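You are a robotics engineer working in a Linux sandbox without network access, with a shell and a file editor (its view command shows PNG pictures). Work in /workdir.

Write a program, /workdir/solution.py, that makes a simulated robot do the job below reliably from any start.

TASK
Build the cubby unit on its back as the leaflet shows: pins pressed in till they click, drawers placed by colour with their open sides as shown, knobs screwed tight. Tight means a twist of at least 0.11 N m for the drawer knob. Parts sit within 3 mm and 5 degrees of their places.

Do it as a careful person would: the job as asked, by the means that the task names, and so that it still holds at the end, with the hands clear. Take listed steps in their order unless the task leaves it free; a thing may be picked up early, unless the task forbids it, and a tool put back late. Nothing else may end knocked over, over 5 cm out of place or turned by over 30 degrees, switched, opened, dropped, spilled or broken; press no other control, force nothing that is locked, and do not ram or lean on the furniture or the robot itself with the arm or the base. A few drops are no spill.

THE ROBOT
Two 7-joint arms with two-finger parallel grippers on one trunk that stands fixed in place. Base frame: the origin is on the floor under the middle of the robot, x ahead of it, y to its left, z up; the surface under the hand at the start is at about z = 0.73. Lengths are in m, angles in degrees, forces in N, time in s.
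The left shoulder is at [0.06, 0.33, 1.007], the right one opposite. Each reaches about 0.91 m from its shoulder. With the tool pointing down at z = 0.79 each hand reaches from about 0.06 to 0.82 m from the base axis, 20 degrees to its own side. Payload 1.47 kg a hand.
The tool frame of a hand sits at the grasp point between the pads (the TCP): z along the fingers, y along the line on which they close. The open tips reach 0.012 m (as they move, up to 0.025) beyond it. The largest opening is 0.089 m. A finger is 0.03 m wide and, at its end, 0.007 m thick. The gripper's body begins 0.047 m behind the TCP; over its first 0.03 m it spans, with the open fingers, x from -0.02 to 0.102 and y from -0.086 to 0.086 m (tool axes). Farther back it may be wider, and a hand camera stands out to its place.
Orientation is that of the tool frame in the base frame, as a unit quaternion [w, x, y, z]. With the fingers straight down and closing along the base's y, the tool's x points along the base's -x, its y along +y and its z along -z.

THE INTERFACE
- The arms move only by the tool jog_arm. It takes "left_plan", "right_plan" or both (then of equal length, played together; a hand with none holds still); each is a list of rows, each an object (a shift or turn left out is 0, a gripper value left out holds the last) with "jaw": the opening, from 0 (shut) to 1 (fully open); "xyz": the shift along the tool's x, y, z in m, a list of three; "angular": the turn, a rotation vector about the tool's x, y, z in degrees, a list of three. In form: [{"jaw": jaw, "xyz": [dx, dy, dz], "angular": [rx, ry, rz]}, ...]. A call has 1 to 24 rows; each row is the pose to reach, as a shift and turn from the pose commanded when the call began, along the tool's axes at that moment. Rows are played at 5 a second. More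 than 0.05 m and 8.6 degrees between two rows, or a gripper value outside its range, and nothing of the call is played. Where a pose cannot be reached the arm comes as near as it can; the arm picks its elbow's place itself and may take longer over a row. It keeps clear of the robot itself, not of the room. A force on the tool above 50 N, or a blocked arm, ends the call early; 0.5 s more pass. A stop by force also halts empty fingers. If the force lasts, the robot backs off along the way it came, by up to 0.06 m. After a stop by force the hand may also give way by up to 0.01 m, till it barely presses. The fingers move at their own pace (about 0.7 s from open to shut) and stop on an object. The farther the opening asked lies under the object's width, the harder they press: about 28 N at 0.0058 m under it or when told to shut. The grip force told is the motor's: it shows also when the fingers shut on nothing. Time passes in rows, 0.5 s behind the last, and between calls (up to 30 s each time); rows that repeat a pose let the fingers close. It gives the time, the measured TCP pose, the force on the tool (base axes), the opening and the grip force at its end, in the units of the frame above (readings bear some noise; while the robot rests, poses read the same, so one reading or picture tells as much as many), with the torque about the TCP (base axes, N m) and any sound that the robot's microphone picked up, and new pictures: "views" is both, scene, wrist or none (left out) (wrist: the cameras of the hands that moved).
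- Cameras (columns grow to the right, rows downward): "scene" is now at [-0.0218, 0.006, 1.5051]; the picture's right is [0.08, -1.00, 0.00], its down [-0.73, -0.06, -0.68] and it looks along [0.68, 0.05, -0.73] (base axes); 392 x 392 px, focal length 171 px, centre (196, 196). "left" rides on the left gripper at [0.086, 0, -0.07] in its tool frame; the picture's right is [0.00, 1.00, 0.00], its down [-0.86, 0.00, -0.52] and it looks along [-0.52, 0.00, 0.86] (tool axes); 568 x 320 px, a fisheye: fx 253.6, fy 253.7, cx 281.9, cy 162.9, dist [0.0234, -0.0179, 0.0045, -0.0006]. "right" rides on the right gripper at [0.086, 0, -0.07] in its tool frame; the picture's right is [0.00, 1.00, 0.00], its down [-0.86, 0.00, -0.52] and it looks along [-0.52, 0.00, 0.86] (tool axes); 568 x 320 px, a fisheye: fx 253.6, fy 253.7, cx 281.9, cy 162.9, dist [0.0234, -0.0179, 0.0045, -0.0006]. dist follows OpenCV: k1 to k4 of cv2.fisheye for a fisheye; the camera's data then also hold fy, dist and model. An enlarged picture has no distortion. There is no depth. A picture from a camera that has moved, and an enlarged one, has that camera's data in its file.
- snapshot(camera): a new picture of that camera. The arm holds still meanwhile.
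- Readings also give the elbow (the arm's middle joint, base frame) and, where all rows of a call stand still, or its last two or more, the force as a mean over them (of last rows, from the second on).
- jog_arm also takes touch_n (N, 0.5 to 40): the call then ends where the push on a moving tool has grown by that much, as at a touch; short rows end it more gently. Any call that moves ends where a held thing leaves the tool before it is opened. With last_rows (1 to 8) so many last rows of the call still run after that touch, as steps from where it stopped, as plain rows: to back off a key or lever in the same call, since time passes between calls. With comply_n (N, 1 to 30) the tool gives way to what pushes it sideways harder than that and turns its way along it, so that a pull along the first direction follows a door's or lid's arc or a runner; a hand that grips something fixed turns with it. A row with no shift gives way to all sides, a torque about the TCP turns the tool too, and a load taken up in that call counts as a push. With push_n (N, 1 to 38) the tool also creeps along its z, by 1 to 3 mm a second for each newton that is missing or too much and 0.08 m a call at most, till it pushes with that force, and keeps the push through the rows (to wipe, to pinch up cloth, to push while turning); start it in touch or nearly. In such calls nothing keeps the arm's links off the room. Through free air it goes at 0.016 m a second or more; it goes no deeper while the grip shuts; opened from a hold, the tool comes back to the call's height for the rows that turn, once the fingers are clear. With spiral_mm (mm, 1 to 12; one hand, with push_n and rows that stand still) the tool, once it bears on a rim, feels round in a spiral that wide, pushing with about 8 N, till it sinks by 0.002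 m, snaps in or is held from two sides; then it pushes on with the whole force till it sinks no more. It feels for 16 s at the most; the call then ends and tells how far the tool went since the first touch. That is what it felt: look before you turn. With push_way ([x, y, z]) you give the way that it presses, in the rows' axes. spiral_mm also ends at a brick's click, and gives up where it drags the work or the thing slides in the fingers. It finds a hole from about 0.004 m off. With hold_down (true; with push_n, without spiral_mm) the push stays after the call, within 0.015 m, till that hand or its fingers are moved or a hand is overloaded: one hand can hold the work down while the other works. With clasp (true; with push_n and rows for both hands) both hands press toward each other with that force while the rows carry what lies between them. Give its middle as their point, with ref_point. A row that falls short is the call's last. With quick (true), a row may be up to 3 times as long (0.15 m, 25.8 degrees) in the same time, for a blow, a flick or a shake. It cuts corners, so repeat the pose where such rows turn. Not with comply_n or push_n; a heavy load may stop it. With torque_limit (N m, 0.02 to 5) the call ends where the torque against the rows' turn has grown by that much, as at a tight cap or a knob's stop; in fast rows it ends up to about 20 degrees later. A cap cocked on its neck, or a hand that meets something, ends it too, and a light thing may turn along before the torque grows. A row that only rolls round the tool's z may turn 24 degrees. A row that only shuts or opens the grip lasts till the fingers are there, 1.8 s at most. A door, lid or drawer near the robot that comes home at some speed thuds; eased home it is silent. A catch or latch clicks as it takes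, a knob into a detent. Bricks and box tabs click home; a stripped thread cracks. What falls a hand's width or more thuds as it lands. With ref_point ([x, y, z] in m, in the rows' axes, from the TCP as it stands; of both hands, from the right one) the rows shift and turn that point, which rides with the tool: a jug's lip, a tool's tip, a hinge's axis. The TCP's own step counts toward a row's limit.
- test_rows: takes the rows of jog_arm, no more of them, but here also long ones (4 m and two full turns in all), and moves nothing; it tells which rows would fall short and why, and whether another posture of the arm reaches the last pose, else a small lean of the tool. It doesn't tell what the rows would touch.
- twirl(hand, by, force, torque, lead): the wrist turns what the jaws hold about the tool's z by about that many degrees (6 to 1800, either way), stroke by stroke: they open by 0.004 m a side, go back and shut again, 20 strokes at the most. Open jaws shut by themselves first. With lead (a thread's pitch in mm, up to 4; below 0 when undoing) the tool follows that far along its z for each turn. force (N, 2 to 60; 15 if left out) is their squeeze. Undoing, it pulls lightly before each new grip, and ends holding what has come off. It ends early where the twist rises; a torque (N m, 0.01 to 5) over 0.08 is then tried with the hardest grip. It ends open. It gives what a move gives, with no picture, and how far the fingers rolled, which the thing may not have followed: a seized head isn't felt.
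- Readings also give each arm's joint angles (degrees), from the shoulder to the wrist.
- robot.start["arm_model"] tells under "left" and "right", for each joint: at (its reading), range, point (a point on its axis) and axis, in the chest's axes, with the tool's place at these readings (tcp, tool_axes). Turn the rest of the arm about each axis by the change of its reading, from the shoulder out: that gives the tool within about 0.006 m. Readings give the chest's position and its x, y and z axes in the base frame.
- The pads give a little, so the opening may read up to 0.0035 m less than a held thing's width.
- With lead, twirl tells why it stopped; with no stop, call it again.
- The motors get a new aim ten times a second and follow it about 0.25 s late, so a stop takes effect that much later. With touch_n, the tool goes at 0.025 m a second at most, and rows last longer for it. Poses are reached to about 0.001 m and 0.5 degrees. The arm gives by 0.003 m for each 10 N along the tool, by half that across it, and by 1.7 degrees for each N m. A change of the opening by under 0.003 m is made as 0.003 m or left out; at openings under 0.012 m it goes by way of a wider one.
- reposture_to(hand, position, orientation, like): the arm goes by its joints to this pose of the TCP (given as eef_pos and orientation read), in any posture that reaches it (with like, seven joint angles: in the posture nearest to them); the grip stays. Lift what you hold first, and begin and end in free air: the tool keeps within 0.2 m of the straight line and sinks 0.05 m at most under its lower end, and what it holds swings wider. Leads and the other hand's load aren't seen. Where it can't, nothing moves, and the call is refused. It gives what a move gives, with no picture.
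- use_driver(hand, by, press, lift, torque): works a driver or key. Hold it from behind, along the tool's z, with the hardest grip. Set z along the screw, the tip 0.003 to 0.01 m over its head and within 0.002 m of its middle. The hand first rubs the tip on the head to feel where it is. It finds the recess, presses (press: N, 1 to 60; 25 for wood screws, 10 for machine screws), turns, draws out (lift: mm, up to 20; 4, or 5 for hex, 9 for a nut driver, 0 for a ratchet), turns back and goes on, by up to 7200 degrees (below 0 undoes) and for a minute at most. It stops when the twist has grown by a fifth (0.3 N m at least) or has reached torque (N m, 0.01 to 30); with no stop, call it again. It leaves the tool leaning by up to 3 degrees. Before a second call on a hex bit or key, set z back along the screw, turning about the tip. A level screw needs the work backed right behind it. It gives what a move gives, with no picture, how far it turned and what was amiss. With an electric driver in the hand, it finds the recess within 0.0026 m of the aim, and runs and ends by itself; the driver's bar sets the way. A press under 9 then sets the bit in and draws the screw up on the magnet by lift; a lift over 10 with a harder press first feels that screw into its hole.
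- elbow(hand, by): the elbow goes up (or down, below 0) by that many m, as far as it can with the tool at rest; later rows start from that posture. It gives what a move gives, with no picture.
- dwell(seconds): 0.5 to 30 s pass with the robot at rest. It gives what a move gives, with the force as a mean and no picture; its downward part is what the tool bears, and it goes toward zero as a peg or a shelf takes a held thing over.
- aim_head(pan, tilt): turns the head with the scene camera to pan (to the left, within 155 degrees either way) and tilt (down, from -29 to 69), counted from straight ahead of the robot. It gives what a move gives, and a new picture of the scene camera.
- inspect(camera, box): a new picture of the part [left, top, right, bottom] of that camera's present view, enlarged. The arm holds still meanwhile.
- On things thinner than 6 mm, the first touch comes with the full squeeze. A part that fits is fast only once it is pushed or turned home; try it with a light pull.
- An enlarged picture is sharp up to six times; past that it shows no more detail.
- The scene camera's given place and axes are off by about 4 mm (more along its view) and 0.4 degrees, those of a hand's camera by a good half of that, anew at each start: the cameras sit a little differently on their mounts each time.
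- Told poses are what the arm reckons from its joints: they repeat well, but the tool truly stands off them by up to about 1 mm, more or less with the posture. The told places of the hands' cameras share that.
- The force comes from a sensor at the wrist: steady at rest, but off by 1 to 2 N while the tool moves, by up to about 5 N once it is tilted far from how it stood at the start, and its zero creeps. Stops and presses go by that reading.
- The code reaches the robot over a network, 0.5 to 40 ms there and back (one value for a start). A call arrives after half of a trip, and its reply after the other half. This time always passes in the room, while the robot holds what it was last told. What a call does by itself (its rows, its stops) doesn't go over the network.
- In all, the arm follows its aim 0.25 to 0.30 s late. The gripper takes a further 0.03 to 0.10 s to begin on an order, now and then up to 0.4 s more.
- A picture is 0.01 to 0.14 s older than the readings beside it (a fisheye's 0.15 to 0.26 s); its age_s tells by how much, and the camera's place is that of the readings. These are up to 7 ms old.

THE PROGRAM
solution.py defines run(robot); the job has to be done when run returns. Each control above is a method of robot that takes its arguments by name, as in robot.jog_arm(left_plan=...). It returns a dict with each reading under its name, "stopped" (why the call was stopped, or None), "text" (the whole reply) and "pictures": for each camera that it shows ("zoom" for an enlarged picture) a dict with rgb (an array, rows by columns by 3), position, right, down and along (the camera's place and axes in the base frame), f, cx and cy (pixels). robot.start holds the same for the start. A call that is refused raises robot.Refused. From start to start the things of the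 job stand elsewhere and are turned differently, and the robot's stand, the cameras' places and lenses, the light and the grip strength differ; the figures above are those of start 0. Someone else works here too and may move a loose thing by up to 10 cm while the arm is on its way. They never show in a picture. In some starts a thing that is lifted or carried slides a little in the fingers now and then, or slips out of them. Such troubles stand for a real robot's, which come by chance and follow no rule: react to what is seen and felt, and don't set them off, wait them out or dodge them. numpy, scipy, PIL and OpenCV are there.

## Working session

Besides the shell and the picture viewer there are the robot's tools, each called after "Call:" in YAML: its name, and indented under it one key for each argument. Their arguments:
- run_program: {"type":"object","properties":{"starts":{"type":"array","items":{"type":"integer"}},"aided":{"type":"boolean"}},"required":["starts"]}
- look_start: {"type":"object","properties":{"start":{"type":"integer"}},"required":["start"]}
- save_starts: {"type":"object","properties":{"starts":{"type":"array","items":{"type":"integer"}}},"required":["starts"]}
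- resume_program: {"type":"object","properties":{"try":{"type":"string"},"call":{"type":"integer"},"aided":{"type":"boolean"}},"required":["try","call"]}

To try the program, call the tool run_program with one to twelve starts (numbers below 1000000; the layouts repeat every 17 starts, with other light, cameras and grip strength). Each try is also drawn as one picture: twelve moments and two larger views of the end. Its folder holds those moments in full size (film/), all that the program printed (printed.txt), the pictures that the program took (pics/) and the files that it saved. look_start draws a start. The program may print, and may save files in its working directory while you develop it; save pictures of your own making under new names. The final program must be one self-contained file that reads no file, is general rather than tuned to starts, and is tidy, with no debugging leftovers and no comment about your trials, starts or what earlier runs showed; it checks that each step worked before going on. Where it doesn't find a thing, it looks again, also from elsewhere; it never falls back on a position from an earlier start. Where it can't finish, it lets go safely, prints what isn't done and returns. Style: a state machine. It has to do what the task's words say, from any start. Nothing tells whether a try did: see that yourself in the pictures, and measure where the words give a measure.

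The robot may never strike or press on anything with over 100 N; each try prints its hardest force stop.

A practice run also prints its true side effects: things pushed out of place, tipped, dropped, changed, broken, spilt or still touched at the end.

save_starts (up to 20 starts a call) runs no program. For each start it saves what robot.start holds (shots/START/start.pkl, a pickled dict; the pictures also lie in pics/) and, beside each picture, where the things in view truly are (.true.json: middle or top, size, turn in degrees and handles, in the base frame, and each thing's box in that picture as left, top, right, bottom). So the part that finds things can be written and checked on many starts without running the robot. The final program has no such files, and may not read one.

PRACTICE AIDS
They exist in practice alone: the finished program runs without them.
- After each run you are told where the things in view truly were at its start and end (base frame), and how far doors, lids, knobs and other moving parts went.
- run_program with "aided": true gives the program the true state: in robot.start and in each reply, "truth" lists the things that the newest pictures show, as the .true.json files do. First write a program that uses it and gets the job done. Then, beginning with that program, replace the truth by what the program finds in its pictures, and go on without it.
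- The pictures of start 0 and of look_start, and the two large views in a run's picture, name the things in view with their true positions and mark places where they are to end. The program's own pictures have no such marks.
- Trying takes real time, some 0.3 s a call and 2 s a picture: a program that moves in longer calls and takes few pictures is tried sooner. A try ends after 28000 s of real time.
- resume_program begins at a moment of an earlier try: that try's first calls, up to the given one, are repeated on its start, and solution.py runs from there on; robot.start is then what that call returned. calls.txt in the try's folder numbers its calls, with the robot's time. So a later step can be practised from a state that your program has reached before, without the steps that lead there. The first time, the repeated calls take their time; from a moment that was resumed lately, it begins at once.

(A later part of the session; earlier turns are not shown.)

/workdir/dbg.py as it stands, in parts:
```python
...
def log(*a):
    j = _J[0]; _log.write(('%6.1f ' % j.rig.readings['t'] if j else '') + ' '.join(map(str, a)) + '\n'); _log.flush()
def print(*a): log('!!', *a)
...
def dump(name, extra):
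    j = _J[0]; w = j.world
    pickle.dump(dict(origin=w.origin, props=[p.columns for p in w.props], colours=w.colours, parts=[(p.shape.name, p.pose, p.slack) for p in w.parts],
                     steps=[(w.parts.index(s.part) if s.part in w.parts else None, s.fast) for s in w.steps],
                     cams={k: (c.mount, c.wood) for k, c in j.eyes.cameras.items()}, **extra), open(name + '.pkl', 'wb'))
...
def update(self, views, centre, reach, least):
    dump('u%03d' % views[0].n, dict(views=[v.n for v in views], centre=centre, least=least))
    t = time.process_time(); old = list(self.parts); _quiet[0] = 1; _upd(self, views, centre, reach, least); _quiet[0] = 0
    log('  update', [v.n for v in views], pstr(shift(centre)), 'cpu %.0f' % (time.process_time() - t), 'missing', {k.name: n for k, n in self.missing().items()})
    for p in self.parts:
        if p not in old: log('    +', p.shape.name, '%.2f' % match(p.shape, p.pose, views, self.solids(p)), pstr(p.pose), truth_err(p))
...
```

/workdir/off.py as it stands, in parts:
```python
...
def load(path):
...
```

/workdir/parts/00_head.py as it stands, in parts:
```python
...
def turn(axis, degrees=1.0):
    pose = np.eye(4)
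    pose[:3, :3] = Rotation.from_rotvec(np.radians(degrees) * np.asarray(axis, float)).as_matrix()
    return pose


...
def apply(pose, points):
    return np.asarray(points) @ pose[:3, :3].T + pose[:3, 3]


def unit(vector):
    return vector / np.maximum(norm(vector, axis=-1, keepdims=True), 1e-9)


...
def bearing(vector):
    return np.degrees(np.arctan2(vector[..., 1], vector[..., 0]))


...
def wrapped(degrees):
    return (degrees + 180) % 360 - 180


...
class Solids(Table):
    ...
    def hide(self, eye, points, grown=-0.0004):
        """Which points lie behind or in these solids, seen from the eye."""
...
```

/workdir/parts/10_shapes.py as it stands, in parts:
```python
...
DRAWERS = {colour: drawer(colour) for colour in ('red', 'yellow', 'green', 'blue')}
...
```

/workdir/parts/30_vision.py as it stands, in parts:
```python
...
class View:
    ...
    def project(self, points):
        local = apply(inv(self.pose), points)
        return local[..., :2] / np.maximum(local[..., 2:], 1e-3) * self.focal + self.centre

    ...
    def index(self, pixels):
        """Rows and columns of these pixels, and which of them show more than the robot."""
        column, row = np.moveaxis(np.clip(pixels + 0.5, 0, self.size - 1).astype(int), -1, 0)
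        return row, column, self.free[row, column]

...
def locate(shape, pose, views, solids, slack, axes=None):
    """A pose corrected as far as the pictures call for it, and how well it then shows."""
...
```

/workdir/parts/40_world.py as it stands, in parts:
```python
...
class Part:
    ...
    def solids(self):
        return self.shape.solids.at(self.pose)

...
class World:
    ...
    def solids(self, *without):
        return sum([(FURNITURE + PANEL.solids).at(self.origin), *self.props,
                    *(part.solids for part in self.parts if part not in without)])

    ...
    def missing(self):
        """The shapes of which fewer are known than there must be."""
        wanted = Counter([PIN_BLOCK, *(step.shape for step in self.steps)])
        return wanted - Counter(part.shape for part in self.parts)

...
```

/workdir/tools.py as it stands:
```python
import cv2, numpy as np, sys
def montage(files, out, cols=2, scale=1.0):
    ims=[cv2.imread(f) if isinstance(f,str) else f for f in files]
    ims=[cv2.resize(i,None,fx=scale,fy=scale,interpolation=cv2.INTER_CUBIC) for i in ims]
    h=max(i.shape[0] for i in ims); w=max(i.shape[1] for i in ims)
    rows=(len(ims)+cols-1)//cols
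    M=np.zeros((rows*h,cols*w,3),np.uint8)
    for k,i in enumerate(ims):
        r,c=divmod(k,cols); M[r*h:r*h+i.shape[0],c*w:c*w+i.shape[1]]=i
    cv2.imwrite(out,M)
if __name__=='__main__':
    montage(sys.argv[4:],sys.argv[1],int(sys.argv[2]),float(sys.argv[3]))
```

```bash
cd /workdir; for s in 0 5 7; do echo == $s; grep -nE "!!|twirl|STEP 1[6-9]" runs/017_start$s/log.txt | cut -c1-260 | head -40; done; ls runs/017_start0 | grep -v pkl; tail -30 runs/017_start5/calls.txt | cut -c1-250
```

```text
== 0
116: 444.4 !! FASTEN: the locking pin did not go home
208: 768.7 STEP 16 knob right [ -60.5 -368.     9.8] y-0 t0.0 lean 0 roll 4 g [ 0.   0.  14.9] w24 FIT 0.2 cpu 0.5
218: 850.8    #582 twirl {'by': 900, 'lead': 1.0, 'torque': 0.16}  [] tcp [-32.5 -66.6 120.4] w35.5
219: 909.7    #583 twirl {'by': 900, 'lead': 1.0, 'torque': 0.16}  [] tcp [-32.1 -68.3 119.8] w35.5
220: 943.8    #584 twirl {'by': 900, 'lead': 1.0, 'torque': 0.16} the twist at the wrist rose to the torque asked for [] tcp [-30.9 -65.2 119.6] w35.5
223: 945.7 STEP 17 knob right [-107.9 -394.     9.8] y-0 t0.0 lean 0 roll 9 g [ 0.   0.  14.9] w24 FIT 0.2 cpu 0.3
233:1027.6    #608 twirl {'by': 900, 'lead': 1.0, 'torque': 0.16}  [] tcp [ 31.6 -67.1 122.1] w35.5
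234:1087.6    #609 twirl {'by': 900, 'lead': 1.0, 'torque': 0.16}  [] tcp [ 32.2 -68.5 122.6] w35.5
235:1130.8    #610 twirl {'by': 900, 'lead': 1.0, 'torque': 0.16} the grip shut on nothing [] tcp [ 33.2 -71.  127.1] w0.0
236:1133.1 !! FASTEN: the knob did not get tight: the grip shut on nothing
242:1169.3    #631 twirl {'by': 900, 'lead': 1.0, 'torque': 0.16} the twist at the wrist rose to the torque asked for [] tcp [ 31.  -68.3 112.8] w35.2
245:1171.2 STEP 18 knob right [ -95.6 -250.7    9.8] y-0 t0.0 lean 0 roll -40 g [ 0.   0.  14.9] w24 FIT 0.9 cpu 0.2
255:1251.0    #653 twirl {'by': 900, 'lead': 1.0, 'torque': 0.16}  [] tcp [ 32.7  -0.8 122. ] w35.5
256:1311.5    #654 twirl {'by': 900, 'lead': 1.0, 'torque': 0.16}  [] tcp [ 32.3  -2.4 122.2] w35.5
257:1348.7    #655 twirl {'by': 900, 'lead': 1.0, 'torque': 0.16} the grip shut on nothing [] tcp [ 32.8  -2.5 127.3] w0.0
258:1351.0 !! FASTEN: the knob did not get tight: the grip shut on nothing
282:1594.9 STEP 18 knob right [ -95.5 -194.1    9.8] y-0 t0.0 lean 0 roll -107 g [ 0.   0.  14.9] w24 FIT 0.9 cpu 0.2
290:1619.5 !! FIT: the right hand did not get there: it fell short
297:1631.6 !! FIT: the right hand did not get there: it fell short
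304:1644.0 !! FIT: the right hand did not get there: it fell short
308:1654.2 !! Not done: knob, knob.
== 5
175: 645.8 !! FIT: the green drawer is held otherwise than planned
211: 769.4 STEP 16 knob right [-135.9 -413.2   10.3] y-0 t0.0 lean 0 roll -84 g [ 0.   0.  14.9] w24 FIT 0.2 cpu 0.5
221: 871.5    #578 twirl {'by': 900, 'lead': 1.0, 'torque': 0.16}  [] tcp [-32.1 -64.8 121.2] w35.5
222: 939.7    #579 twirl {'by': 900, 'lead': 1.0, 'torque': 0.16}  [] tcp [-33.5 -65.7 119.9] w35.5
223: 976.1    #580 twirl {'by': 900, 'lead': 1.0, 'torque': 0.16} the twist at the wrist rose to the torque asked for [] tcp [-33.5 -67.6 120.4] w35.5
226: 978.7 STEP 17 knob right [-106.1 -246.1   10.2] y0 t0.1 lean 0 roll 7 g [ 0.   0.  14.9] w24 FIT 0.2 cpu 0.4
237:1059.3    #606 twirl {'by': 900, 'lead': 1.0, 'torque': 0.16}  [] tcp [ 32.1 -65.3 120.5] w35.5
238:1120.3    #607 twirl {'by': 900, 'lead': 1.0, 'torque': 0.16}  [] tcp [ 31.2 -66.5 119.7] w35.5
239:1155.2    #608 twirl {'by': 900, 'lead': 1.0, 'torque': 0.16} the twist at the wrist rose to the torque asked for [] tcp [ 31.3 -66.5 119.2] w35.5
242:1157.1 STEP 18 knob right [ -69.1 -190.7   10. ] y0 t0.0 lean 0 roll -88 g [ 0.   0.  14.9] w24 FIT 0.2 cpu 0.2
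252:1233.9    #633 twirl {'by': 900, 'lead': 1.0, 'torque': 0.16}  [] tcp [ 31.4  -1.2 123.6] w35.5
253:1293.9    #634 twirl {'by': 900, 'lead': 1.0, 'torque': 0.16}  [] tcp [ 32.3  -1.2 123.9] w35.5
254:1295.4    #635 twirl {'by': 900, 'lead': 1.0, 'torque': 0.16} the grip shut on nothing [] tcp [ 32.8  -0.8 127.4] w0.0
255:1297.8 !! FASTEN: the knob did not get tight: the grip shut on nothing
280:1565.0 STEP 18 knob right [-127.4 -292.6   10.1] y0 t0.0 lean 0 roll -16 g [0.  0.  8.9] w24 FIT 0.7 cpu 0.1
288:1587.1 !! FIT: the right hand did not get there: it fell short
295:1600.5 !! FIT: the right hand did not get there: it fell short
302:1614.9 !! FIT: the right hand did not get there: it fell short
309:1627.7 !! FIT: the right hand did not get there: it fell short
313:1637.7 !! Not done: knob, knob.
== 7
207: 730.5 STEP 16 knob right [ -75.1 -407.4   10. ] y-0 t0.1 lean 0 roll -16 g [ 0.   0.  14.9] w24 FIT 0.2 cpu 0.5
217: 808.9    #568 twirl {'by': 900, 'lead': 1.0, 'torque': 0.16}  [] tcp [-31.3 -65.9 119.6] w35.1
218: 867.0    #569 twirl {'by': 900, 'lead': 1.0, 'torque': 0.16}  [] tcp [-29.6 -66.1 119.4] w35.5
219: 900.8    #570 twirl {'by': 900, 'lead': 1.0, 'torque': 0.16} the twist at the wrist rose to the torque asked for [] tcp [-30.8 -65.  119.1] w35.5
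222: 902.8 STEP 17 knob right [ -96.1 -307.5    9.9] y-0 t0.1 lean 0 roll -35 g [ 0.   0.  14.9] w24 FIT 0.2 cpu 0.4
232: 984.9    #594 twirl {'by': 900, 'lead': 1.0, 'torque': 0.16}  [] tcp [ 32.3 -66.9 121.2] w35.5
233:1044.7    #595 twirl {'by': 900, 'lead': 1.0, 'torque': 0.16}  [] tcp [ 32.3 -64.6 121.3] w35.5
234:1090.4    #596 twirl {'by': 900, 'lead': 1.0, 'torque': 0.16} the grip shut on nothing [] tcp [ 33.  -64.6 127.2] w0.0
235:1092.7 !! FASTEN: the knob did not get tight: the grip shut on nothing
240:1108.8 STEP 17 knob right [ -75.  -236.     9.9] y-0 t0.1 lean 0 roll -47 g [ 0.   0.  14.9] w24 FIT 0.2 cpu 0.5
248:1129.0 !! FIT: the right hand did not get there: it fell short
255:1140.7 !! FIT: the right hand did not get there: it fell short
262:1152.9 !! FIT: the right hand did not get there: it fell short
269:1165.1 !! FIT: the right hand did not get there: it fell short
276:1176.8 !! FIT: the right hand did not get there: it fell short
280:1185.5 !! Not done: knob, knob, knob.
calls.txt
film
film.png
log.txt
pics
printed.txt
solution.py
851 1602.2 s test_rows
852 1606.5 s jog_arm
853 1606.5 s test_rows
854 1607.5 s jog_arm
855 1608.5 s jog_arm
856 1608.7 s test_rows
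857 1612.2 s jog_arm
858 1612.2 s inspect
859 1612.3 s inspect
860 1613.9 s jog_arm
861 1614.9 s jog_arm
862 1616.7 s jog_arm
863 1616.8 s test_rows
864 1620.2 s jog_arm
865 1620.3 s test_rows
866 1621.3 s jog_arm
867 1622.3 s jog_arm
868 1622.4 s test_rows
869 1624.9 s jog_arm
870 1625.0 s inspect
871 1625.0 s inspect
872 1626.7 s jog_arm
873 1627.7 s jog_arm
874 1628.7 s jog_arm
875 1629.7 s jog_arm
876 1630.9 s jog_arm
877 1631.0 s test_rows
878 1633.3 s jog_arm
879 1633.4 s test_rows
880 1637.7 s jog_arm
```

```bash
cd /workdir; for s in 0 4 5 7; do echo == $s; awk '/STEP 12/{p=1} /STEP 16/{p=0} p' runs/017_start$s/log.txt | grep -E "STEP|confirm|#[0-9]+ jog|!!" | cut -c1-200 | sed -e "s/jog_arm {'touch_n'/T/" | head -34; done
```

```text
== 0
 606.4 STEP 12 green drawer right [ -38.  -221.2   67.8] y-68 t0.0 lean 0 roll 10 g [0.  0.  8.7] w53 FIT 1.0 cpu 0.2
 615.1   confirm green drawer [95] True 0.63>0.66 d [0.3 0.3 0. ] rot 0.0 [ -37.7 -221.    67.8] y-68 t0.0 ERR[0.6 0.3 0.5] ty-68.0 tt0 [0.0, -1.04, -0.42, -0.81]
 628.8   confirm green drawer [96, 97] True 0.30>0.33 d [-0.5 -0.2 -0.7] rot 0.2 [-32.3 -65.4 179.1] y-90 t0.1 ERR[-0.5 -0.5 -1.2] ty-90.0 tt0 [0.0, -1.19, -0.62, -0.93]
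 637.9   confirm green drawer [98, 99] True 0.56>0.58 d [ 0.1  0.4 -0.5] rot 0.1 [-31.9 -66.3  79.5] y-90 t0.1 ERR[ 0.3 -0.1  0.1] ty-91.0 tt0 [0.0, -1.41, -0.59, -1.15]
 637.9 STEP 13 blue drawer right [  35.7 -192.4   67.8] y92 t0.0 lean 0 roll -100 g [-18.    0.   12.6] w50 FIT 1.3 cpu 0.2
 645.5   confirm blue drawer [100] True 0.60>0.64 d [-0.1  0.5 -0. ] rot 0.0 [  35.6 -191.9   67.8] y92 t0.0 ERR[0.3 0.7 0.5] ty92.0 tt0 [0.0, -0.82, -0.08, -0.88]
 663.6   confirm blue drawer [101, 102] True 0.41>0.46 d [0.6 0.4 0.2] rot 1.0 [ 31.8 -65.  180.5] y-90 t0.7 ERR[-0.  -0.5 -0. ] ty-90.0 tt0 [0.0, -1.12, -0.31, -1.12]
 671.7   confirm blue drawer [103, 104] True 0.55>0.59 d [-0.2  0.6 -0.5] rot 0.4 [ 31.8 -66.1  79.5] y-90 t0.4 ERR[0.8 0.3 0.1] ty-90.0 tt0 [0.0, -1.43, -0.25, -1.42]
 671.7 STEP 14 yellow drawer right [ -12.6 -305.2   67.8] y-95 t0.0 lean 0 roll -8 g [0.  0.  8.7] w53 FIT 2.3 cpu 0.2
 679.5   confirm yellow drawer [105] True 0.56>0.61 d [ 0.4 -0.6 -0. ] rot 0.0 [ -12.2 -305.8   67.8] y-95 t0.0 ERR[ 0.8 -0.3  0.5] ty-95.0 tt0 [0.0, -1.03, -0.73, -0.91]
 693.8   confirm yellow drawer [106, 107] True 0.39>0.44 d [-0.5 -0.3 -0.4] rot 0.7 [ 31.8   0.8 179.2] y-90 t0.5 ERR[ 0.5 -0.2 -0.3] ty-89.0 tt0 [0.0, -1.33, -0.97, -1.05]
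 702.2   confirm yellow drawer [108, 109] True 0.60>0.63 d [ 0.2 -0.2 -0.4] rot 0.1 [32.2 -0.2 79.6] y-90 t0.1 ERR[0.2 0.8 0.3] ty-91.0 tt0 [0.0, -1.59, -0.98, -1.31]
 702.2 STEP 15 red drawer right [ 246.  -248.5    2.3] y179 t90.0 lean 15 roll 16 g [ 35.9   0.  -78.8] w50 SET_DOWN 15.3 cpu 2.9
 711.7   confirm red drawer [110] True 0.56>0.59 d [-0.4  0.  -0. ] rot 0.0 [ 245.6 -248.5    2.3] y179 t90.0 ERR[-4.3 -1.5  0.5] ty91.0 tt90 [0.0, -0.9, -0.24, -0.55]
 723.6   confirm red drawer [111, 112] True 0.60>0.66 d [-0.3 -0.1  0.6] rot 1.3 [  19.9 -280.1   44.1] y96 t88.9 ERR[ 0.1  1.6 -0.5] ty-160.0 tt90 [0.0, -1.27, -0.24, -0.73]
 726.9    #535 T: 4} stopped in row 7 (right hand): touch [] tcp [  20.2 -202.    50.1] w50.4
 729.0 STEP 15 red drawer right [  19.8 -280.4   14.5] y179 t90.0 lean 60 roll 108 g [27.3  0.  10.1] w50 FIT 2.5 cpu 2.8
 741.2   confirm red drawer [113] True 0.41>0.62 d [ 1.5 -0.1 -0. ] rot 0.6 [  21.3 -280.5   14.5] y-161 t90.0 ERR[ 1.9 -0.   0.7] ty-52.0 tt90 [0.0, -1.73, -0.24, -1.15]
 760.5   confirm red drawer [114, 115] True 0.37>0.44 d [0.8 1.3 0.1] rot 0.4 [ 31.9  68.  179.1] y-90 t0.3 ERR[ 0.8  1.7 -0.3] ty-90.0 tt1 [0.0, -1.96, -0.45, -1.3]
 768.7   confirm red drawer [116, 117] True 0.57>0.59 d [-0.1 -0.3 -0.5] rot 0.3 [31.9 66.4 79.5] y-91 t0.3 ERR[1.1 1.1 0.1] ty-91.0 tt0 [0.0, -2.28, -0.45, -1.62]
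== 4
 599.4 STEP 12 green drawer right [ -34.  -199.9   68.1] y110 t0.0 lean 0 roll -84 g [-18.    0.   12.6] w50 FIT 0.8 cpu 0.2
 606.4   confirm green drawer [97] True 0.56>0.58 d [-0.3  0.2 -0. ] rot 0.0 [ -34.3 -199.7   68.1] y110 t0.0 ERR[0.2 0.1 0.4] ty110.0 tt0 [0.0, -0.83, -0.33, -0.89]
 624.2   confirm green drawer [98, 99] True 0.20>0.21 d [ 0.2  0.9 -0.7] rot 0.6 [-32.8 -65.  178.3] y-90 t0.8 ERR[ 0.7 -1.1 -1.5] ty-90.0 tt0 [0.0, -0.98, -0.43, -0.98]
 633.7   confirm green drawer [100, 101] True 0.32>0.40 d [-1.   0.9 -0.7] rot 0.4 [-33.  -65.8  79.3] y-90 t0.4 ERR[ 0.9 -1.2 -0.4] ty-90.0 tt0 [0.0, -1.21, -0.43, -1.22]
 633.7 STEP 13 blue drawer right [  59.6 -198.9   68.1] y20 t0.0 lean 0 roll 96 g [0.  0.  8.7] w53 FIT 1.0 cpu 0.2
 639.6   confirm blue drawer [102] True 0.41>0.63 d [-0.4 -2.2 -0. ] rot 0.0 [  59.2 -201.1   68.1] y20 t0.0 ERR[-0.1 -2.3  0.4] ty20.0 tt0 [0.0, -0.48, -0.3, -0.41]
 655.6   confirm blue drawer [103, 104] True 0.29>0.29 d [0. 0. 0.] rot 0.0 [ 32.7 -66.9 180.1] y-90 t0.2 ERR[-1.2 -1.7 -0.6] ty-90.0 tt0 [0.0, -0.66, -0.47, -0.45]
 664.7   confirm blue drawer [105, 106] True 0.52>0.57 d [ 0.2  0.5 -0.4] rot 0.3 [ 32.2 -66.2  79.6] y-90 t0.3 ERR[-0.5 -1.  -0. ] ty-90.0 tt0 [0.0, -0.93, -0.47, -0.72]
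 664.7 STEP 14 yellow drawer right [ -11.8 -305.9   68.1] y-95 t0.0 lean 0 roll -8 g [0.  0.  8.7] w53 FIT 1.6 cpu 0.2
 671.1   confirm yellow drawer [107] True 0.62>0.62 d [-0.3  0.3 -0. ] rot 0.0 [ -12.  -305.5   68.1] y-95 t0.0 ERR[-0.2 -0.3  0.4] ty-95.0 tt0 [0.0, -1.06, -0.47, -0.92]
 686.1   confirm yellow drawer [108, 109] True 0.36>0.37 d [1.  0.2 0.2] rot 0.0 [ 32.9   0.2 180.4] y-90 t0.1 ERR[ 1.4 -1.2 -0.2] ty-90.0 tt0 [0.0, -1.34, -0.7, -1.04]
 694.4   confirm yellow drawer [110, 111] True 0.47>0.56 d [-0.9 -0.  -0.7] rot 0.4 [31.1 -0.  79.3] y-90 t0.4 ERR[ 0.5 -1.  -0.4] ty-90.0 tt0 [0.0, -1.58, -0.7, -1.28]
 694.4 STEP 15 red drawer right [  69.9 -343.    68.1] y-103 t0.0 lean 0 roll -12 g [0.  0.  8.7] w53 FIT 2.1 cpu 0.1
 701.0   confirm red drawer [112] True 0.43>0.51 d [-2.2  1.1  0. ] rot 0.0 [  67.7 -342.    68.2] y-103 t0.0 ERR[-2.2  0.4  0.4] ty-13.0 tt0 [0.0, -0.05, -0.13, -0.12]
 715.8   confirm red drawer [113, 114] True 0.19>0.27 d [0.5 0.  1.1] rot 2.4 [ 33.4  66.9 180.6] y-90 t2.4 ERR[-0.6 -0.8  0.5] ty0.0 tt0 [0.0, -0.06, -0.11, -0.15]
 719.5    #531 T: 8} stopped in row 6 (right hand): touch [] tcp [ 33.   67.1 156.5] w50.0
 720.4   confirm red drawer [115, 116] True 0.24>0.27 d [-0.2  0.4  0.8] rot 0.7 [ 31.4  67.3 156.1] y-90 t0.7 ERR[-0.5 -0.8  1.4] ty0.0 tt4 [0.0, -0.12, -0.08, -0.17]
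 724.1    #536 T: 8} stopped in row 6 (right hand): touch [] tcp [ 31.9  67.  156.1] w50.0
 725.1   confirm red drawer [117, 118] True 0.22>0.27 d [ 0.6  0.3 -0.1] rot 1.8 [ 32.1  66.6 155.9] y-90 t1.8 ERR[-0.6 -0.7  1. ] ty0.0 tt5 [0.0, -0.18, -0.07, -0.18]
 728.8    #541 T: 8} stopped in row 7 (right hand): touch [] tcp [ 33.8  66.5 154.5] w50.0
 729.8   confirm red drawer [119, 120] True 0.25>0.28 d [-0.1  0.  -0.3] rot 1.2 [ 32.9  66.9 155.9] y-90 t1.2 ERR[-0.5 -1.5  0. ] ty0.0 tt4 [0.0, -0.23, -0.02, -0.23]
 733.4    #546 T: 8} stopped in row 7 (right hand): touch [] tcp [ 30.1  66.2 155.7] w50.4
 734.3   confirm red drawer [121, 122] True 0.20>0.31 d [ 0.4 -0.2  0.5] rot 2.1 [ 31.1  65.9 156.6] y90 t1.9 ERR[ 0.1 -1.1  0.7] ty0.0 tt5 [0.0, -0.32, -0.02, -0.32]
 734.3 !! FIT: the red drawer is held otherwise than planned
 749.8   confirm red drawer [123, 124] True 0.24>0.24 d [ 0.1  0.1 -0.4] rot 0.2 [ 31.3  66.8 179.6] y-90 t0.2 ERR[ 1.7 -0.9 -0. ] ty-180.0 tt3 [0.0, -0.39, -0.06, -0.27]
 753.4    #561 T: 8} stopped in row 6 (right hand): touch [] tcp [ 34.3  67.1 155.7] w50.4
 754.4   confirm red drawer [125, 126] True 0.29>0.29 d [-0.1  0.1  0.3] rot 0.1 [ 32.2  66.5 155.2] y-90 t0.3 ERR[ 1.7 -0.7  0.6] ty-180.0 tt3 [0.0, -0.51, -0.1, -0.27]
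 758.0    #566 T: 8} stopped in row 6 (right hand): touch [] tcp [ 33.7  67.2 155.7] w50.4
 759.0   confirm red drawer [127, 128] True 0.28>0.28 d [-0.4  0.1 -0.3] rot 0.0 [ 31.7  67.  155.3] y-90 t0.3 ERR[ 1.9 -0.5  0.7] ty-180.0 tt4 [0.0, -0.6, -0.12, -0.23]
 762.6    #571 T: 8} stopped in row 6 (right hand): touch [] tcp [ 35.1  67.  155.6] w50.4
 763.5   confirm red drawer [129, 130] True 0.26>0.26 d [ 0.  -0.1  0.3] rot 0.1 [ 33.8  66.7 155.8] y-90 t0.2 ERR[ 1.3 -0.6  0.2] ty-180.0 tt4 [0.0, -0.71, -0.16, -0.22]
 767.1    #576 T: 8} stopped in row 6 (right hand): touch [] tcp [ 32.2  67.7 154.2] w50.4
 768.1   confirm red drawer [131, 132] True 0.28>0.30 d [ 0.6  0.2 -0. ] rot 0.2 [ 29.9  67.4 155.1] y-90 t0.2 ERR[ 1.3 -0.8 -0.5] ty-180.0 tt3 [0.0, -0.87, -0.2, -0.25]
 771.4    #581 T: 8} stopped in row 6 (right hand): touch [] tcp [ 33.2  67.7 155.6] w50.4
== 5
 615.1 STEP 12 green drawer right [  -5.1 -185.2   68.1] y-123 t0.0 lean 0 roll -57 g [0.  0.  8.7] w53 FIT 1.0 cpu 0.3
 622.1   confirm green drawer [97] True 0.45>0.46 d [ 0.7  0.2 -0. ] rot 0.0 [  -4.4 -185.1   68.1] y-123 t0.0 ERR[2.  0.9 0.5] ty147.0 tt0 [0.0, -0.62, -0.24, -0.39]
 636.4   confirm green drawer [98, 99] True 0.20>0.27 d [-2.  -0.5 -2.5] rot 0.4 [-33.1 -68.  177.8] y-91 t0.3 ERR[-0.6 -0.1 -2.9] ty180.0 tt0 [0.0, -0.64, -0.2, -0.23]
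 639.9    #458 T: 8} stopped in row 6 (right hand): touch [] tcp [-30.2 -65.5 157.2] w50.0
 640.9   confirm green drawer [100, 101] True 0.28>0.28 d [-0.1 -0.4 -0.2] rot 0.1 [-32.2 -67.9 155.1] y-90 t0.4 ERR[-1.   0.3 -2.5] ty-180.0 tt0 [0.0, -0.68, -0.15, -0.1]
 644.5    #463 T: 8} stopped in row 7 (right hand): touch [] tcp [-29.1 -66.2 155.9] w50.0
 645.8   confirm green drawer [102, 103] True 0.24>0.25 d [-0.4 -0.4 -0.2] rot 0.5 [-30.8 -65.6 157.6] y-180 t0.5 ERR[-0.8 -0.9 -3.1] ty-180.0 tt1 [0.0, -0.04, -0.75, -0.06]
 645.8 !! FIT: the green drawer is held otherwise than planned
 658.4   confirm green drawer [104, 105] True 0.13>0.26 d [-1.4 -0.   2.9] rot 0.9 [-34.6 -66.4 184. ] y-90 t1.1 ERR[-0.2 -0.7 -0.8] ty-90.0 tt0 [0.0, -0.22, -0.84, -0.26]
 668.1   confirm green drawer [106, 107] True 0.45>0.48 d [-0.4  0.7 -0.6] rot 0.7 [-32.4 -66.   79.4] y-89 t0.7 ERR[-0.7  0.9 -0.3] ty-90.0 tt0 [0.0, -0.43, -0.84, -0.46]
 668.1 STEP 13 blue drawer right [ 106.6 -206.3   68.1] y-72 t0.0 lean 0 roll -0 g [0.  0.  8.7] w53 FIT 1.0 cpu 0.2
 678.2   confirm blue drawer [108] True 0.66>0.66 d [ 0.2 -0.1 -0.1] rot 0.0 [ 106.8 -206.4   68. ] y-72 t0.0 ERR[ 0.2 -0.2  0.4] ty-72.0 tt0 [0.0, -0.69, -0.3, -0.68]
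 692.3   confirm blue drawer [109, 110] True 0.30>0.33 d [-0.  -0.7  0.4] rot 0.4 [ 30.8 -66.4 180.1] y-90 t0.5 ERR[-0.3  0.3 -0.5] ty-90.0 tt0 [0.0, -0.87, -0.5, -0.78]
 701.7   confirm blue drawer [111, 112] True 0.56>0.59 d [-0.1 -0.1 -0.3] rot 0.0 [ 31.9 -66.8  79.7] y-90 t0.0 ERR[-0.8  0.6  0.1] ty-89.0 tt0 [0.0, -1.11, -0.43, -1.01]
 701.7 STEP 14 yellow drawer right [  -6.9 -315.6   68.1] y-106 t0.0 lean 0 roll -25 g [0.  0.  8.7] w53 FIT 1.6 cpu 0.2
 708.2   confirm yellow drawer [113] True 0.69>0.70 d [-0.1  0.3 -0. ] rot 0.0 [  -6.9 -315.3   68.1] y-106 t0.0 ERR[0.3 0.1 0.5] ty-107.0 tt0 [0.0, -1.08, -0.5, -1.03]
 723.7   confirm yellow drawer [114, 115] True 0.35>0.35 d [ 0.1 -0.   0. ] rot 0.4 [ 31.4  -0.  180.8] y-90 t0.3 ERR[-0.2  0.3  0.2] ty-90.0 tt0 [0.0, -1.31, -0.76, -1.17]
 732.3   confirm yellow drawer [116, 117] True 0.57>0.59 d [-0.3 -0.5 -0.1] rot 0.1 [31.7 -0.5 79.9] y-90 t0.1 ERR[-0.5  1.9  0.4] ty-90.0 tt0 [0.0, -1.57, -0.76, -1.43]
 732.3 STEP 15 red drawer right [  75.6 -327.1   68.2] y99 t0.0 lean 0 roll -89 g [18.   0.  12.6] w50 FIT 1.2 cpu 0.2
 740.7   confirm red drawer [118] True 0.58>0.67 d [ 0.3 -0.8 -0. ] rot 0.0 [  75.8 -327.9   68.2] y99 t0.0 ERR[ 0.8 -0.6  0.5] ty99.0 tt0 [0.0, -0.46, -0.14, -0.54]
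 759.4   confirm red drawer [119, 120] True 0.27>0.43 d [-0.5 -1.8 -0.1] rot 0.2 [ 31.   66.4 180.2] y-90 t0.3 ERR[-0.1 -1.  -0.3] ty-90.0 tt0 [0.0, -0.78, -0.31, -0.84]
 769.4   confirm red drawer [121, 122] True 0.53>0.61 d [-0.9  0.9 -0.6] rot 0.7 [31.1 67.5 79.4] y-90 t0.7 ERR[ 0.3  0.3 -0.2] ty-90.0 tt0 [0.0, -0.99, -0.31, -1.05]
== 7
 595.9 STEP 12 green drawer right [ -11.4 -215.    68. ] y-82 t0.1 lean 0 roll -9 g [0.  0.  8.7] w53 FIT 1.0 cpu 0.2
 602.5   confirm green drawer [99] True 0.70>0.70 d [ 0.1  0.1 -0. ] rot 0.0 [ -11.2 -214.9   68. ] y-82 t0.1 ERR[0.3 0.3 0.5] ty-82.0 tt0 [0.0, -1.04, -0.66, -1.08]
 616.6   confirm green drawer [100, 101] True 0.25>0.31 d [-1.  -0.8 -0.6] rot 0.1 [-32.6 -65.7 179.1] y-90 t0.3 ERR[-0.7  0.4 -0.4] ty-90.0 tt0 [0.0, -1.17, -0.85, -1.15]
 619.9    #465 T: 8} stopped in row 5 (right hand): touch [] tcp [-30.4 -66.3 158.2] w52.6
 620.9   confirm green drawer [102, 103] True 0.34>0.34 d [0.3 0.  0.2] rot 0.1 [-31.7 -68.  156.4] y-90 t0.3 ERR[ 0.1 -0.2 -0.2] ty-91.0 tt1 [0.0, -1.32, -1.03, -1.21]
 630.0   confirm green drawer [104, 105] True 0.56>0.60 d [-0.1 -0.3 -0.6] rot 0.1 [-32.1 -67.   79.4] y-90 t0.1 ERR[-0.2  0.2 -0.1] ty-90.0 tt0 [0.0, -1.52, -1.03, -1.41]
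 630.0 STEP 13 blue drawer right [  96.2 -198.2   68.1] y82 t0.1 lean 0 roll -23 g [0.  0.  8.7] w53 FIT 3.2 cpu 0.2
 636.2   confirm blue drawer [106] True 0.59>0.64 d [-0.5  0.5  0. ] rot 0.0 [  95.7 -197.8   68.2] y82 t0.1 ERR[-0.1  0.7  0.5] ty82.0 tt0 [0.0, -0.63, -0.33, -0.65]
 655.3   confirm blue drawer [107, 108] True 0.21>0.44 d [-0.7  0.1 -6.4] rot 1.0 [ 31.2 -66.8 173.1] y-90 t1.0 ERR[-0.2 -0.2 -0.7] ty-90.0 tt1 [0.0, -1.07, -0.58, -0.96]
 664.5   confirm blue drawer [109, 110] True 0.52>0.58 d [-0.7  0.4 -0.5] rot 0.5 [ 31.3 -66.3  79.5] y-90 t0.5 ERR[-1.   0.  -0.2] ty-90.0 tt0 [0.0, -1.28, -0.51, -1.22]
 664.5 STEP 14 yellow drawer right [ -11.1 -305.    68.1] y-95 t0.1 lean 0 roll -9 g [0.  0.  8.7] w53 FIT 1.6 cpu 0.2
 675.2   confirm yellow drawer [111] True 0.68>0.68 d [-0.2  0.2 -0. ] rot 0.0 [ -11.3 -304.8   68.1] y-95 t0.1 ERR[0.1 0.5 0.5] ty-95.0 tt0 [0.0, -0.96, -0.7, -0.79]
 689.9   confirm yellow drawer [112, 113] True 0.41>0.43 d [-0.2 -0.3  0.2] rot 0.0 [ 31.5   0.3 179.5] y-90 t0.3 ERR[-0.7 -0.2 -0.1] ty-90.0 tt0 [0.0, -1.17, -0.94, -0.97]
 698.2   confirm yellow drawer [114, 115] True 0.60>0.64 d [-0.3 -0.3 -0.6] rot 0.5 [31.7 -0.3 79.4] y-90 t0.5 ERR[-0.3  0.5 -0.2] ty-90.0 tt0 [0.0, -1.41, -0.94, -1.2]
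 698.2 STEP 15 red drawer right [ 114.5 -327.1   68.1] y19 t0.1 lean 0 roll 109 g [0.  0.  8.7] w53 FIT 1.6 cpu 0.1
 706.1   confirm red drawer [116] True 0.62>0.66 d [ 0.6 -0.1  0. ] rot 0.0 [ 115.2 -327.2   68.1] y19 t0.1 ERR[0.7 0.3 0.5] ty20.0 tt0 [0.0, -0.42, -0.16, -0.49]
 722.2   confirm red drawer [117, 118] True 0.38>0.40 d [-0.5 -0.2  0.4] rot 0.0 [ 30.6  66.8 179.9] y-90 t0.3 ERR[-0.7  0.4 -0.6] ty-90.0 tt0 [0.0, -0.63, -0.4, -0.63]
 730.5   confirm red drawer [119, 120] True 0.55>0.57 d [-0.2 -0.3 -0.3] rot 0.1 [31.8 66.4 79.7] y-90 t0.1 ERR[0.1 0.3 0.2] ty-89.0 tt0 [0.0, -0.8, -0.4, -0.82]
```

```bash
cd /workdir; cat > t13.py <<'E'
from off import *
from tools import montage
L=[]
for a in sys.argv[1:]:
    run,n=a.split(':')
    p=pickle.load(open('runs/%s/v%03d.pkl'%(run,int(n)),'rb'))[0]
    im=cv2.imdecode(p['rgb'],1)[...,::-1].copy(); print(a,im.shape,p['f'])
    L.append(cv2.resize(im,(480,480),interpolation=cv2.INTER_AREA))
montage(L,'tmp/a.png',4)
E
python3 t13.py 017_start4:113 017_start4:114 017_start4:124 017_start4:109 017_start5:99 017_start5:105 017_start0:102 017_start7:118
```

```text
017_start4:113 (568, 568, 3) 470.3
017_start4:114 (568, 568, 3) 842.5
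017_start4:124 (568, 568, 3) 844.4
017_start4:109 (568, 568, 3) 841.8
017_start5:99 (568, 568, 3) 1207.5
017_start5:105 (568, 568, 3) 1207.5
017_start0:102 (568, 568, 3) 1021.9
017_start7:118 (568, 568, 3) 1022.8
```

View /workdir/tmp/a.png

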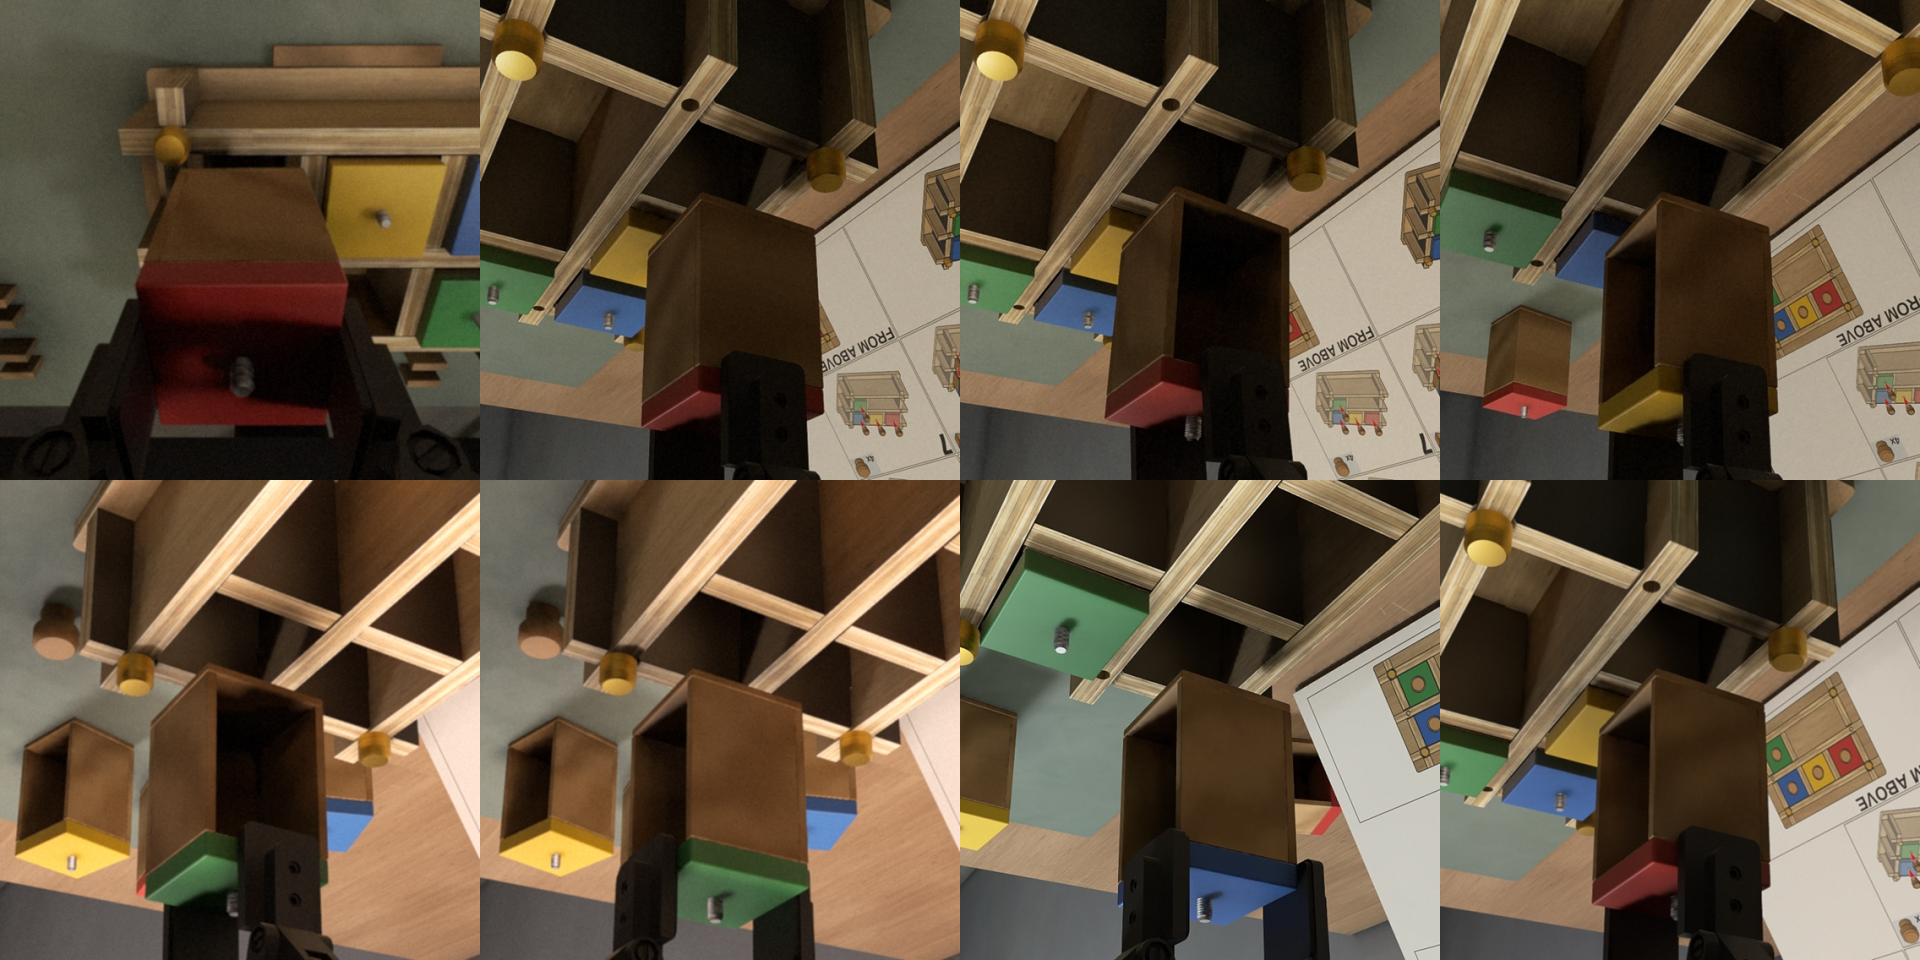

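```bash
cd /workdir; ls runs | tr '\n' ' '; nproc; cat > t14.py <<'E'
from off import *
from multiprocessing import Pool
XS=np.arange(-28,28.1,1)/1000; ZS=-np.arange(10,80.1,2)/1000
def work(path):
    try: w,views,d=load(path)
    except Exception as e: return []
    out=[]
    for k,part in enumerate(w.parts):
        if part.shape not in DRAWERS.values(): continue
        if 'part' in d and d['part']!=k: continue
        if 'centre' in d and norm((part.middle-d['centre'])[:2])>.16: continue
        out+=faces(w,part,views,d,path)
    if 'centre' in d:
        old=list(w.parts)
        if any(s in DRAWERS.values() for s in w.missing()):
            w.update(views,d['centre'],.16,d['least'])
            for part in w.parts:
                if part not in old and part.shape in DRAWERS.values(): out+=faces(w,part,views,d,path)
    return out
def faces(w,part,views,d,path):
    sol=w.solids(part)
    if 'part' in d: part.pose=locate(part.shape,part.pose,views,sol,part.slack,d['axes'])[0]
    T=[t for v in views for t in (v.truth or []) if part.shape.name in t['name'] and norm(np.array(t['centre'])-part.middle)<.012]
    if not T or T[0]['tilt']>12 or part.pose[2,2]<.95: return []
    k0=int(round(wrapped(T[0]['yaw']-bearing(part.pose[:3,0]))/90))%4
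    out=[]
    for k in range(4):
        pose=part.pose@turn(Z,90*k)
        pts=apply(pose,[[(x,-.0255,z) for x in XS] for z in ZS])
        for v in views:
            sight=unit(pts[17,28]-v.eye); facing=sight@pose[:3,1]
            if facing<.08: continue
            row,col,free=v.index(v.project(pts))
            shown=free&~sol.hide(v.eye,pts.reshape(-1,3),.001).reshape(free.shape)
            if shown.mean()<.1: continue
            out.append(dict(path=path,n=v.n,name=v.name,open=k==k0,k=k,k0=k0,facing=facing,down=-sight@pose[:3,2],side=sight@pose[:3,0],shown=shown,im=v.image[row,col],wood=v.camera.wood,dist=norm(pts[17,28]-v.eye),shape=part.shape.name))
    return out
if __name__=='__main__':
    paths=[p for r in sys.argv[1:] for p in sorted(glob.glob('runs/%s*/[cu]*.pkl'%r))]
    with Pool(os.cpu_count()) as p: R=[f for o in p.map(work,paths,chunksize=1) for f in o]
    pickle.dump(R,open('tmp/faces_%s.pkl'%sys.argv[1],'wb')); print(len(R),sum(f['open'] for f in R))
E
OMP_NUM_THREADS=1 timeout 550 python3 t14.py 017 016 015 014 013 2>&1 | tail -3
```

```text
002_start1 003_start0 004_start0 005_start0 006_start0 007_start0 008_start0 009_start0 010_start1 010_start7 011_start0 011_start10 011_start11 011_start12 011_start13 011_start2 011_start3 011_start4 011_start5 011_start6 011_start8 011_start9 012_start14 012_start15 012_start16 013_start0 013_start7 014_start1 014_start2 014_start3 014_start4 014_start8 014_start9 015_start1 015_start10 015_start4 015_start5 015_start7 015_start9 016_start4 017_start0 017_start4 017_start5 017_start7 2
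1239 337
```

```bash
cd /workdir; cat > t15.py <<'E'
import pickle,numpy as np,cv2,sys
R=pickle.load(open('tmp/faces_017.pkl','rb'))
rng=np.random.default_rng(int(sys.argv[1]) if len(sys.argv)>1 else 0)
rows=[]
for op in (True,False):
    S=[f for f in R if f['open']==op]; S=[S[i] for i in rng.permutation(len(S))[:80]]
    S.sort(key=lambda f:f['facing'])
    T=[]
    for f in S:
        im=np.clip((np.exp(f['im'])-12)*1.8,0,255).astype(np.uint8)[...,::-1].copy(); im[~f['shown']]=(120,0,120)
        im=cv2.resize(im,(90,110),interpolation=cv2.INTER_NEAREST)
        cv2.putText(im,'%.2f%s'%(f['facing'],f['name'][0]),(2,10),0,.38,(0,255,0),1); T.append(cv2.copyMakeBorder(im,2,2,2,2,0,value=(255,255,255)))
    rows+=[np.hstack(T[k:k+20]) for k in range(0,80,20)]
cv2.imwrite('tmp/a.png',np.vstack(rows))
E
python3 t15.py
```

```text
(no output)
```

View /workdir/tmp/a.png

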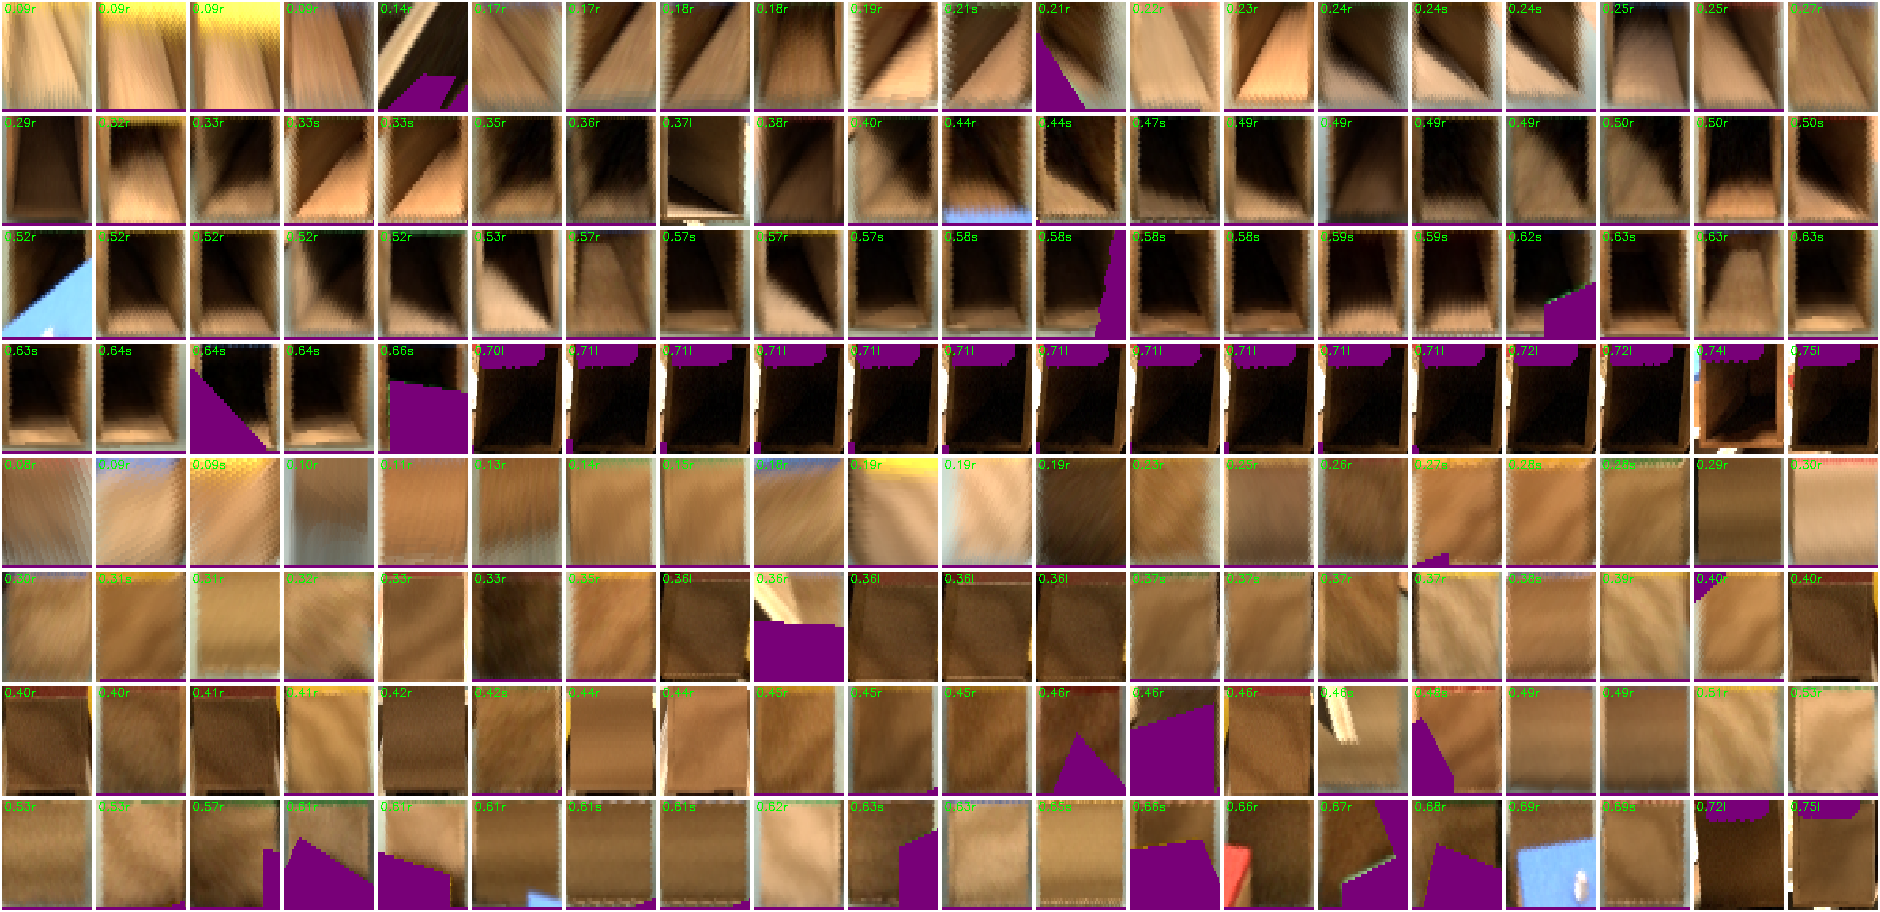

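```bash
cd /workdir; cat > t16.py <<'E'
import pickle,numpy as np,cv2,sys
R=pickle.load(open('tmp/faces_017.pkl','rb'))
XS=np.arange(-28,28.1,1); ZS=np.arange(10,80.1,2)
inner=(abs(XS)<=21)[None]&((ZS>=14)&(ZS<=74))[:,None]
F=[]
for f in R:
    m=f['shown']&inner
    if m.sum()<.5*inner.sum(): continue
    red=np.log(np.maximum(np.exp(f['im'][...,0])-8,4))[m]
    lo,md,hi=np.percentile(red,[12,50,88])
    F.append((f['open'],f['facing'],hi-lo,lo-f['wood'][0],md-lo,m.sum()/inner.sum()))
F=np.array(F)
ims=[]
for a,b in ((.08,.2),(.2,.33),(.33,.5),(.5,1)):
    im=np.full((480,480,3),255,np.uint8)
    for g in np.arange(0,2.1,.5): cv2.line(im,(int(g*220),0),(int(g*220),480),(200,200,200))
    for g in np.arange(0,4,.5): cv2.line(im,(0,int(g*120+40)),(480,int(g*120+40)),(200,200,200))
    for o,fa,c,d,_,_ in F:
        if a<=fa<b: cv2.circle(im,(int(c*220),int(-d*120+40)),3,(0,0,255) if o else (255,0,0),1)
    ims.append(im)
cv2.imwrite('tmp/a.png',np.hstack(ims))
E
python3 t16.py
```

```text
(no output)
```

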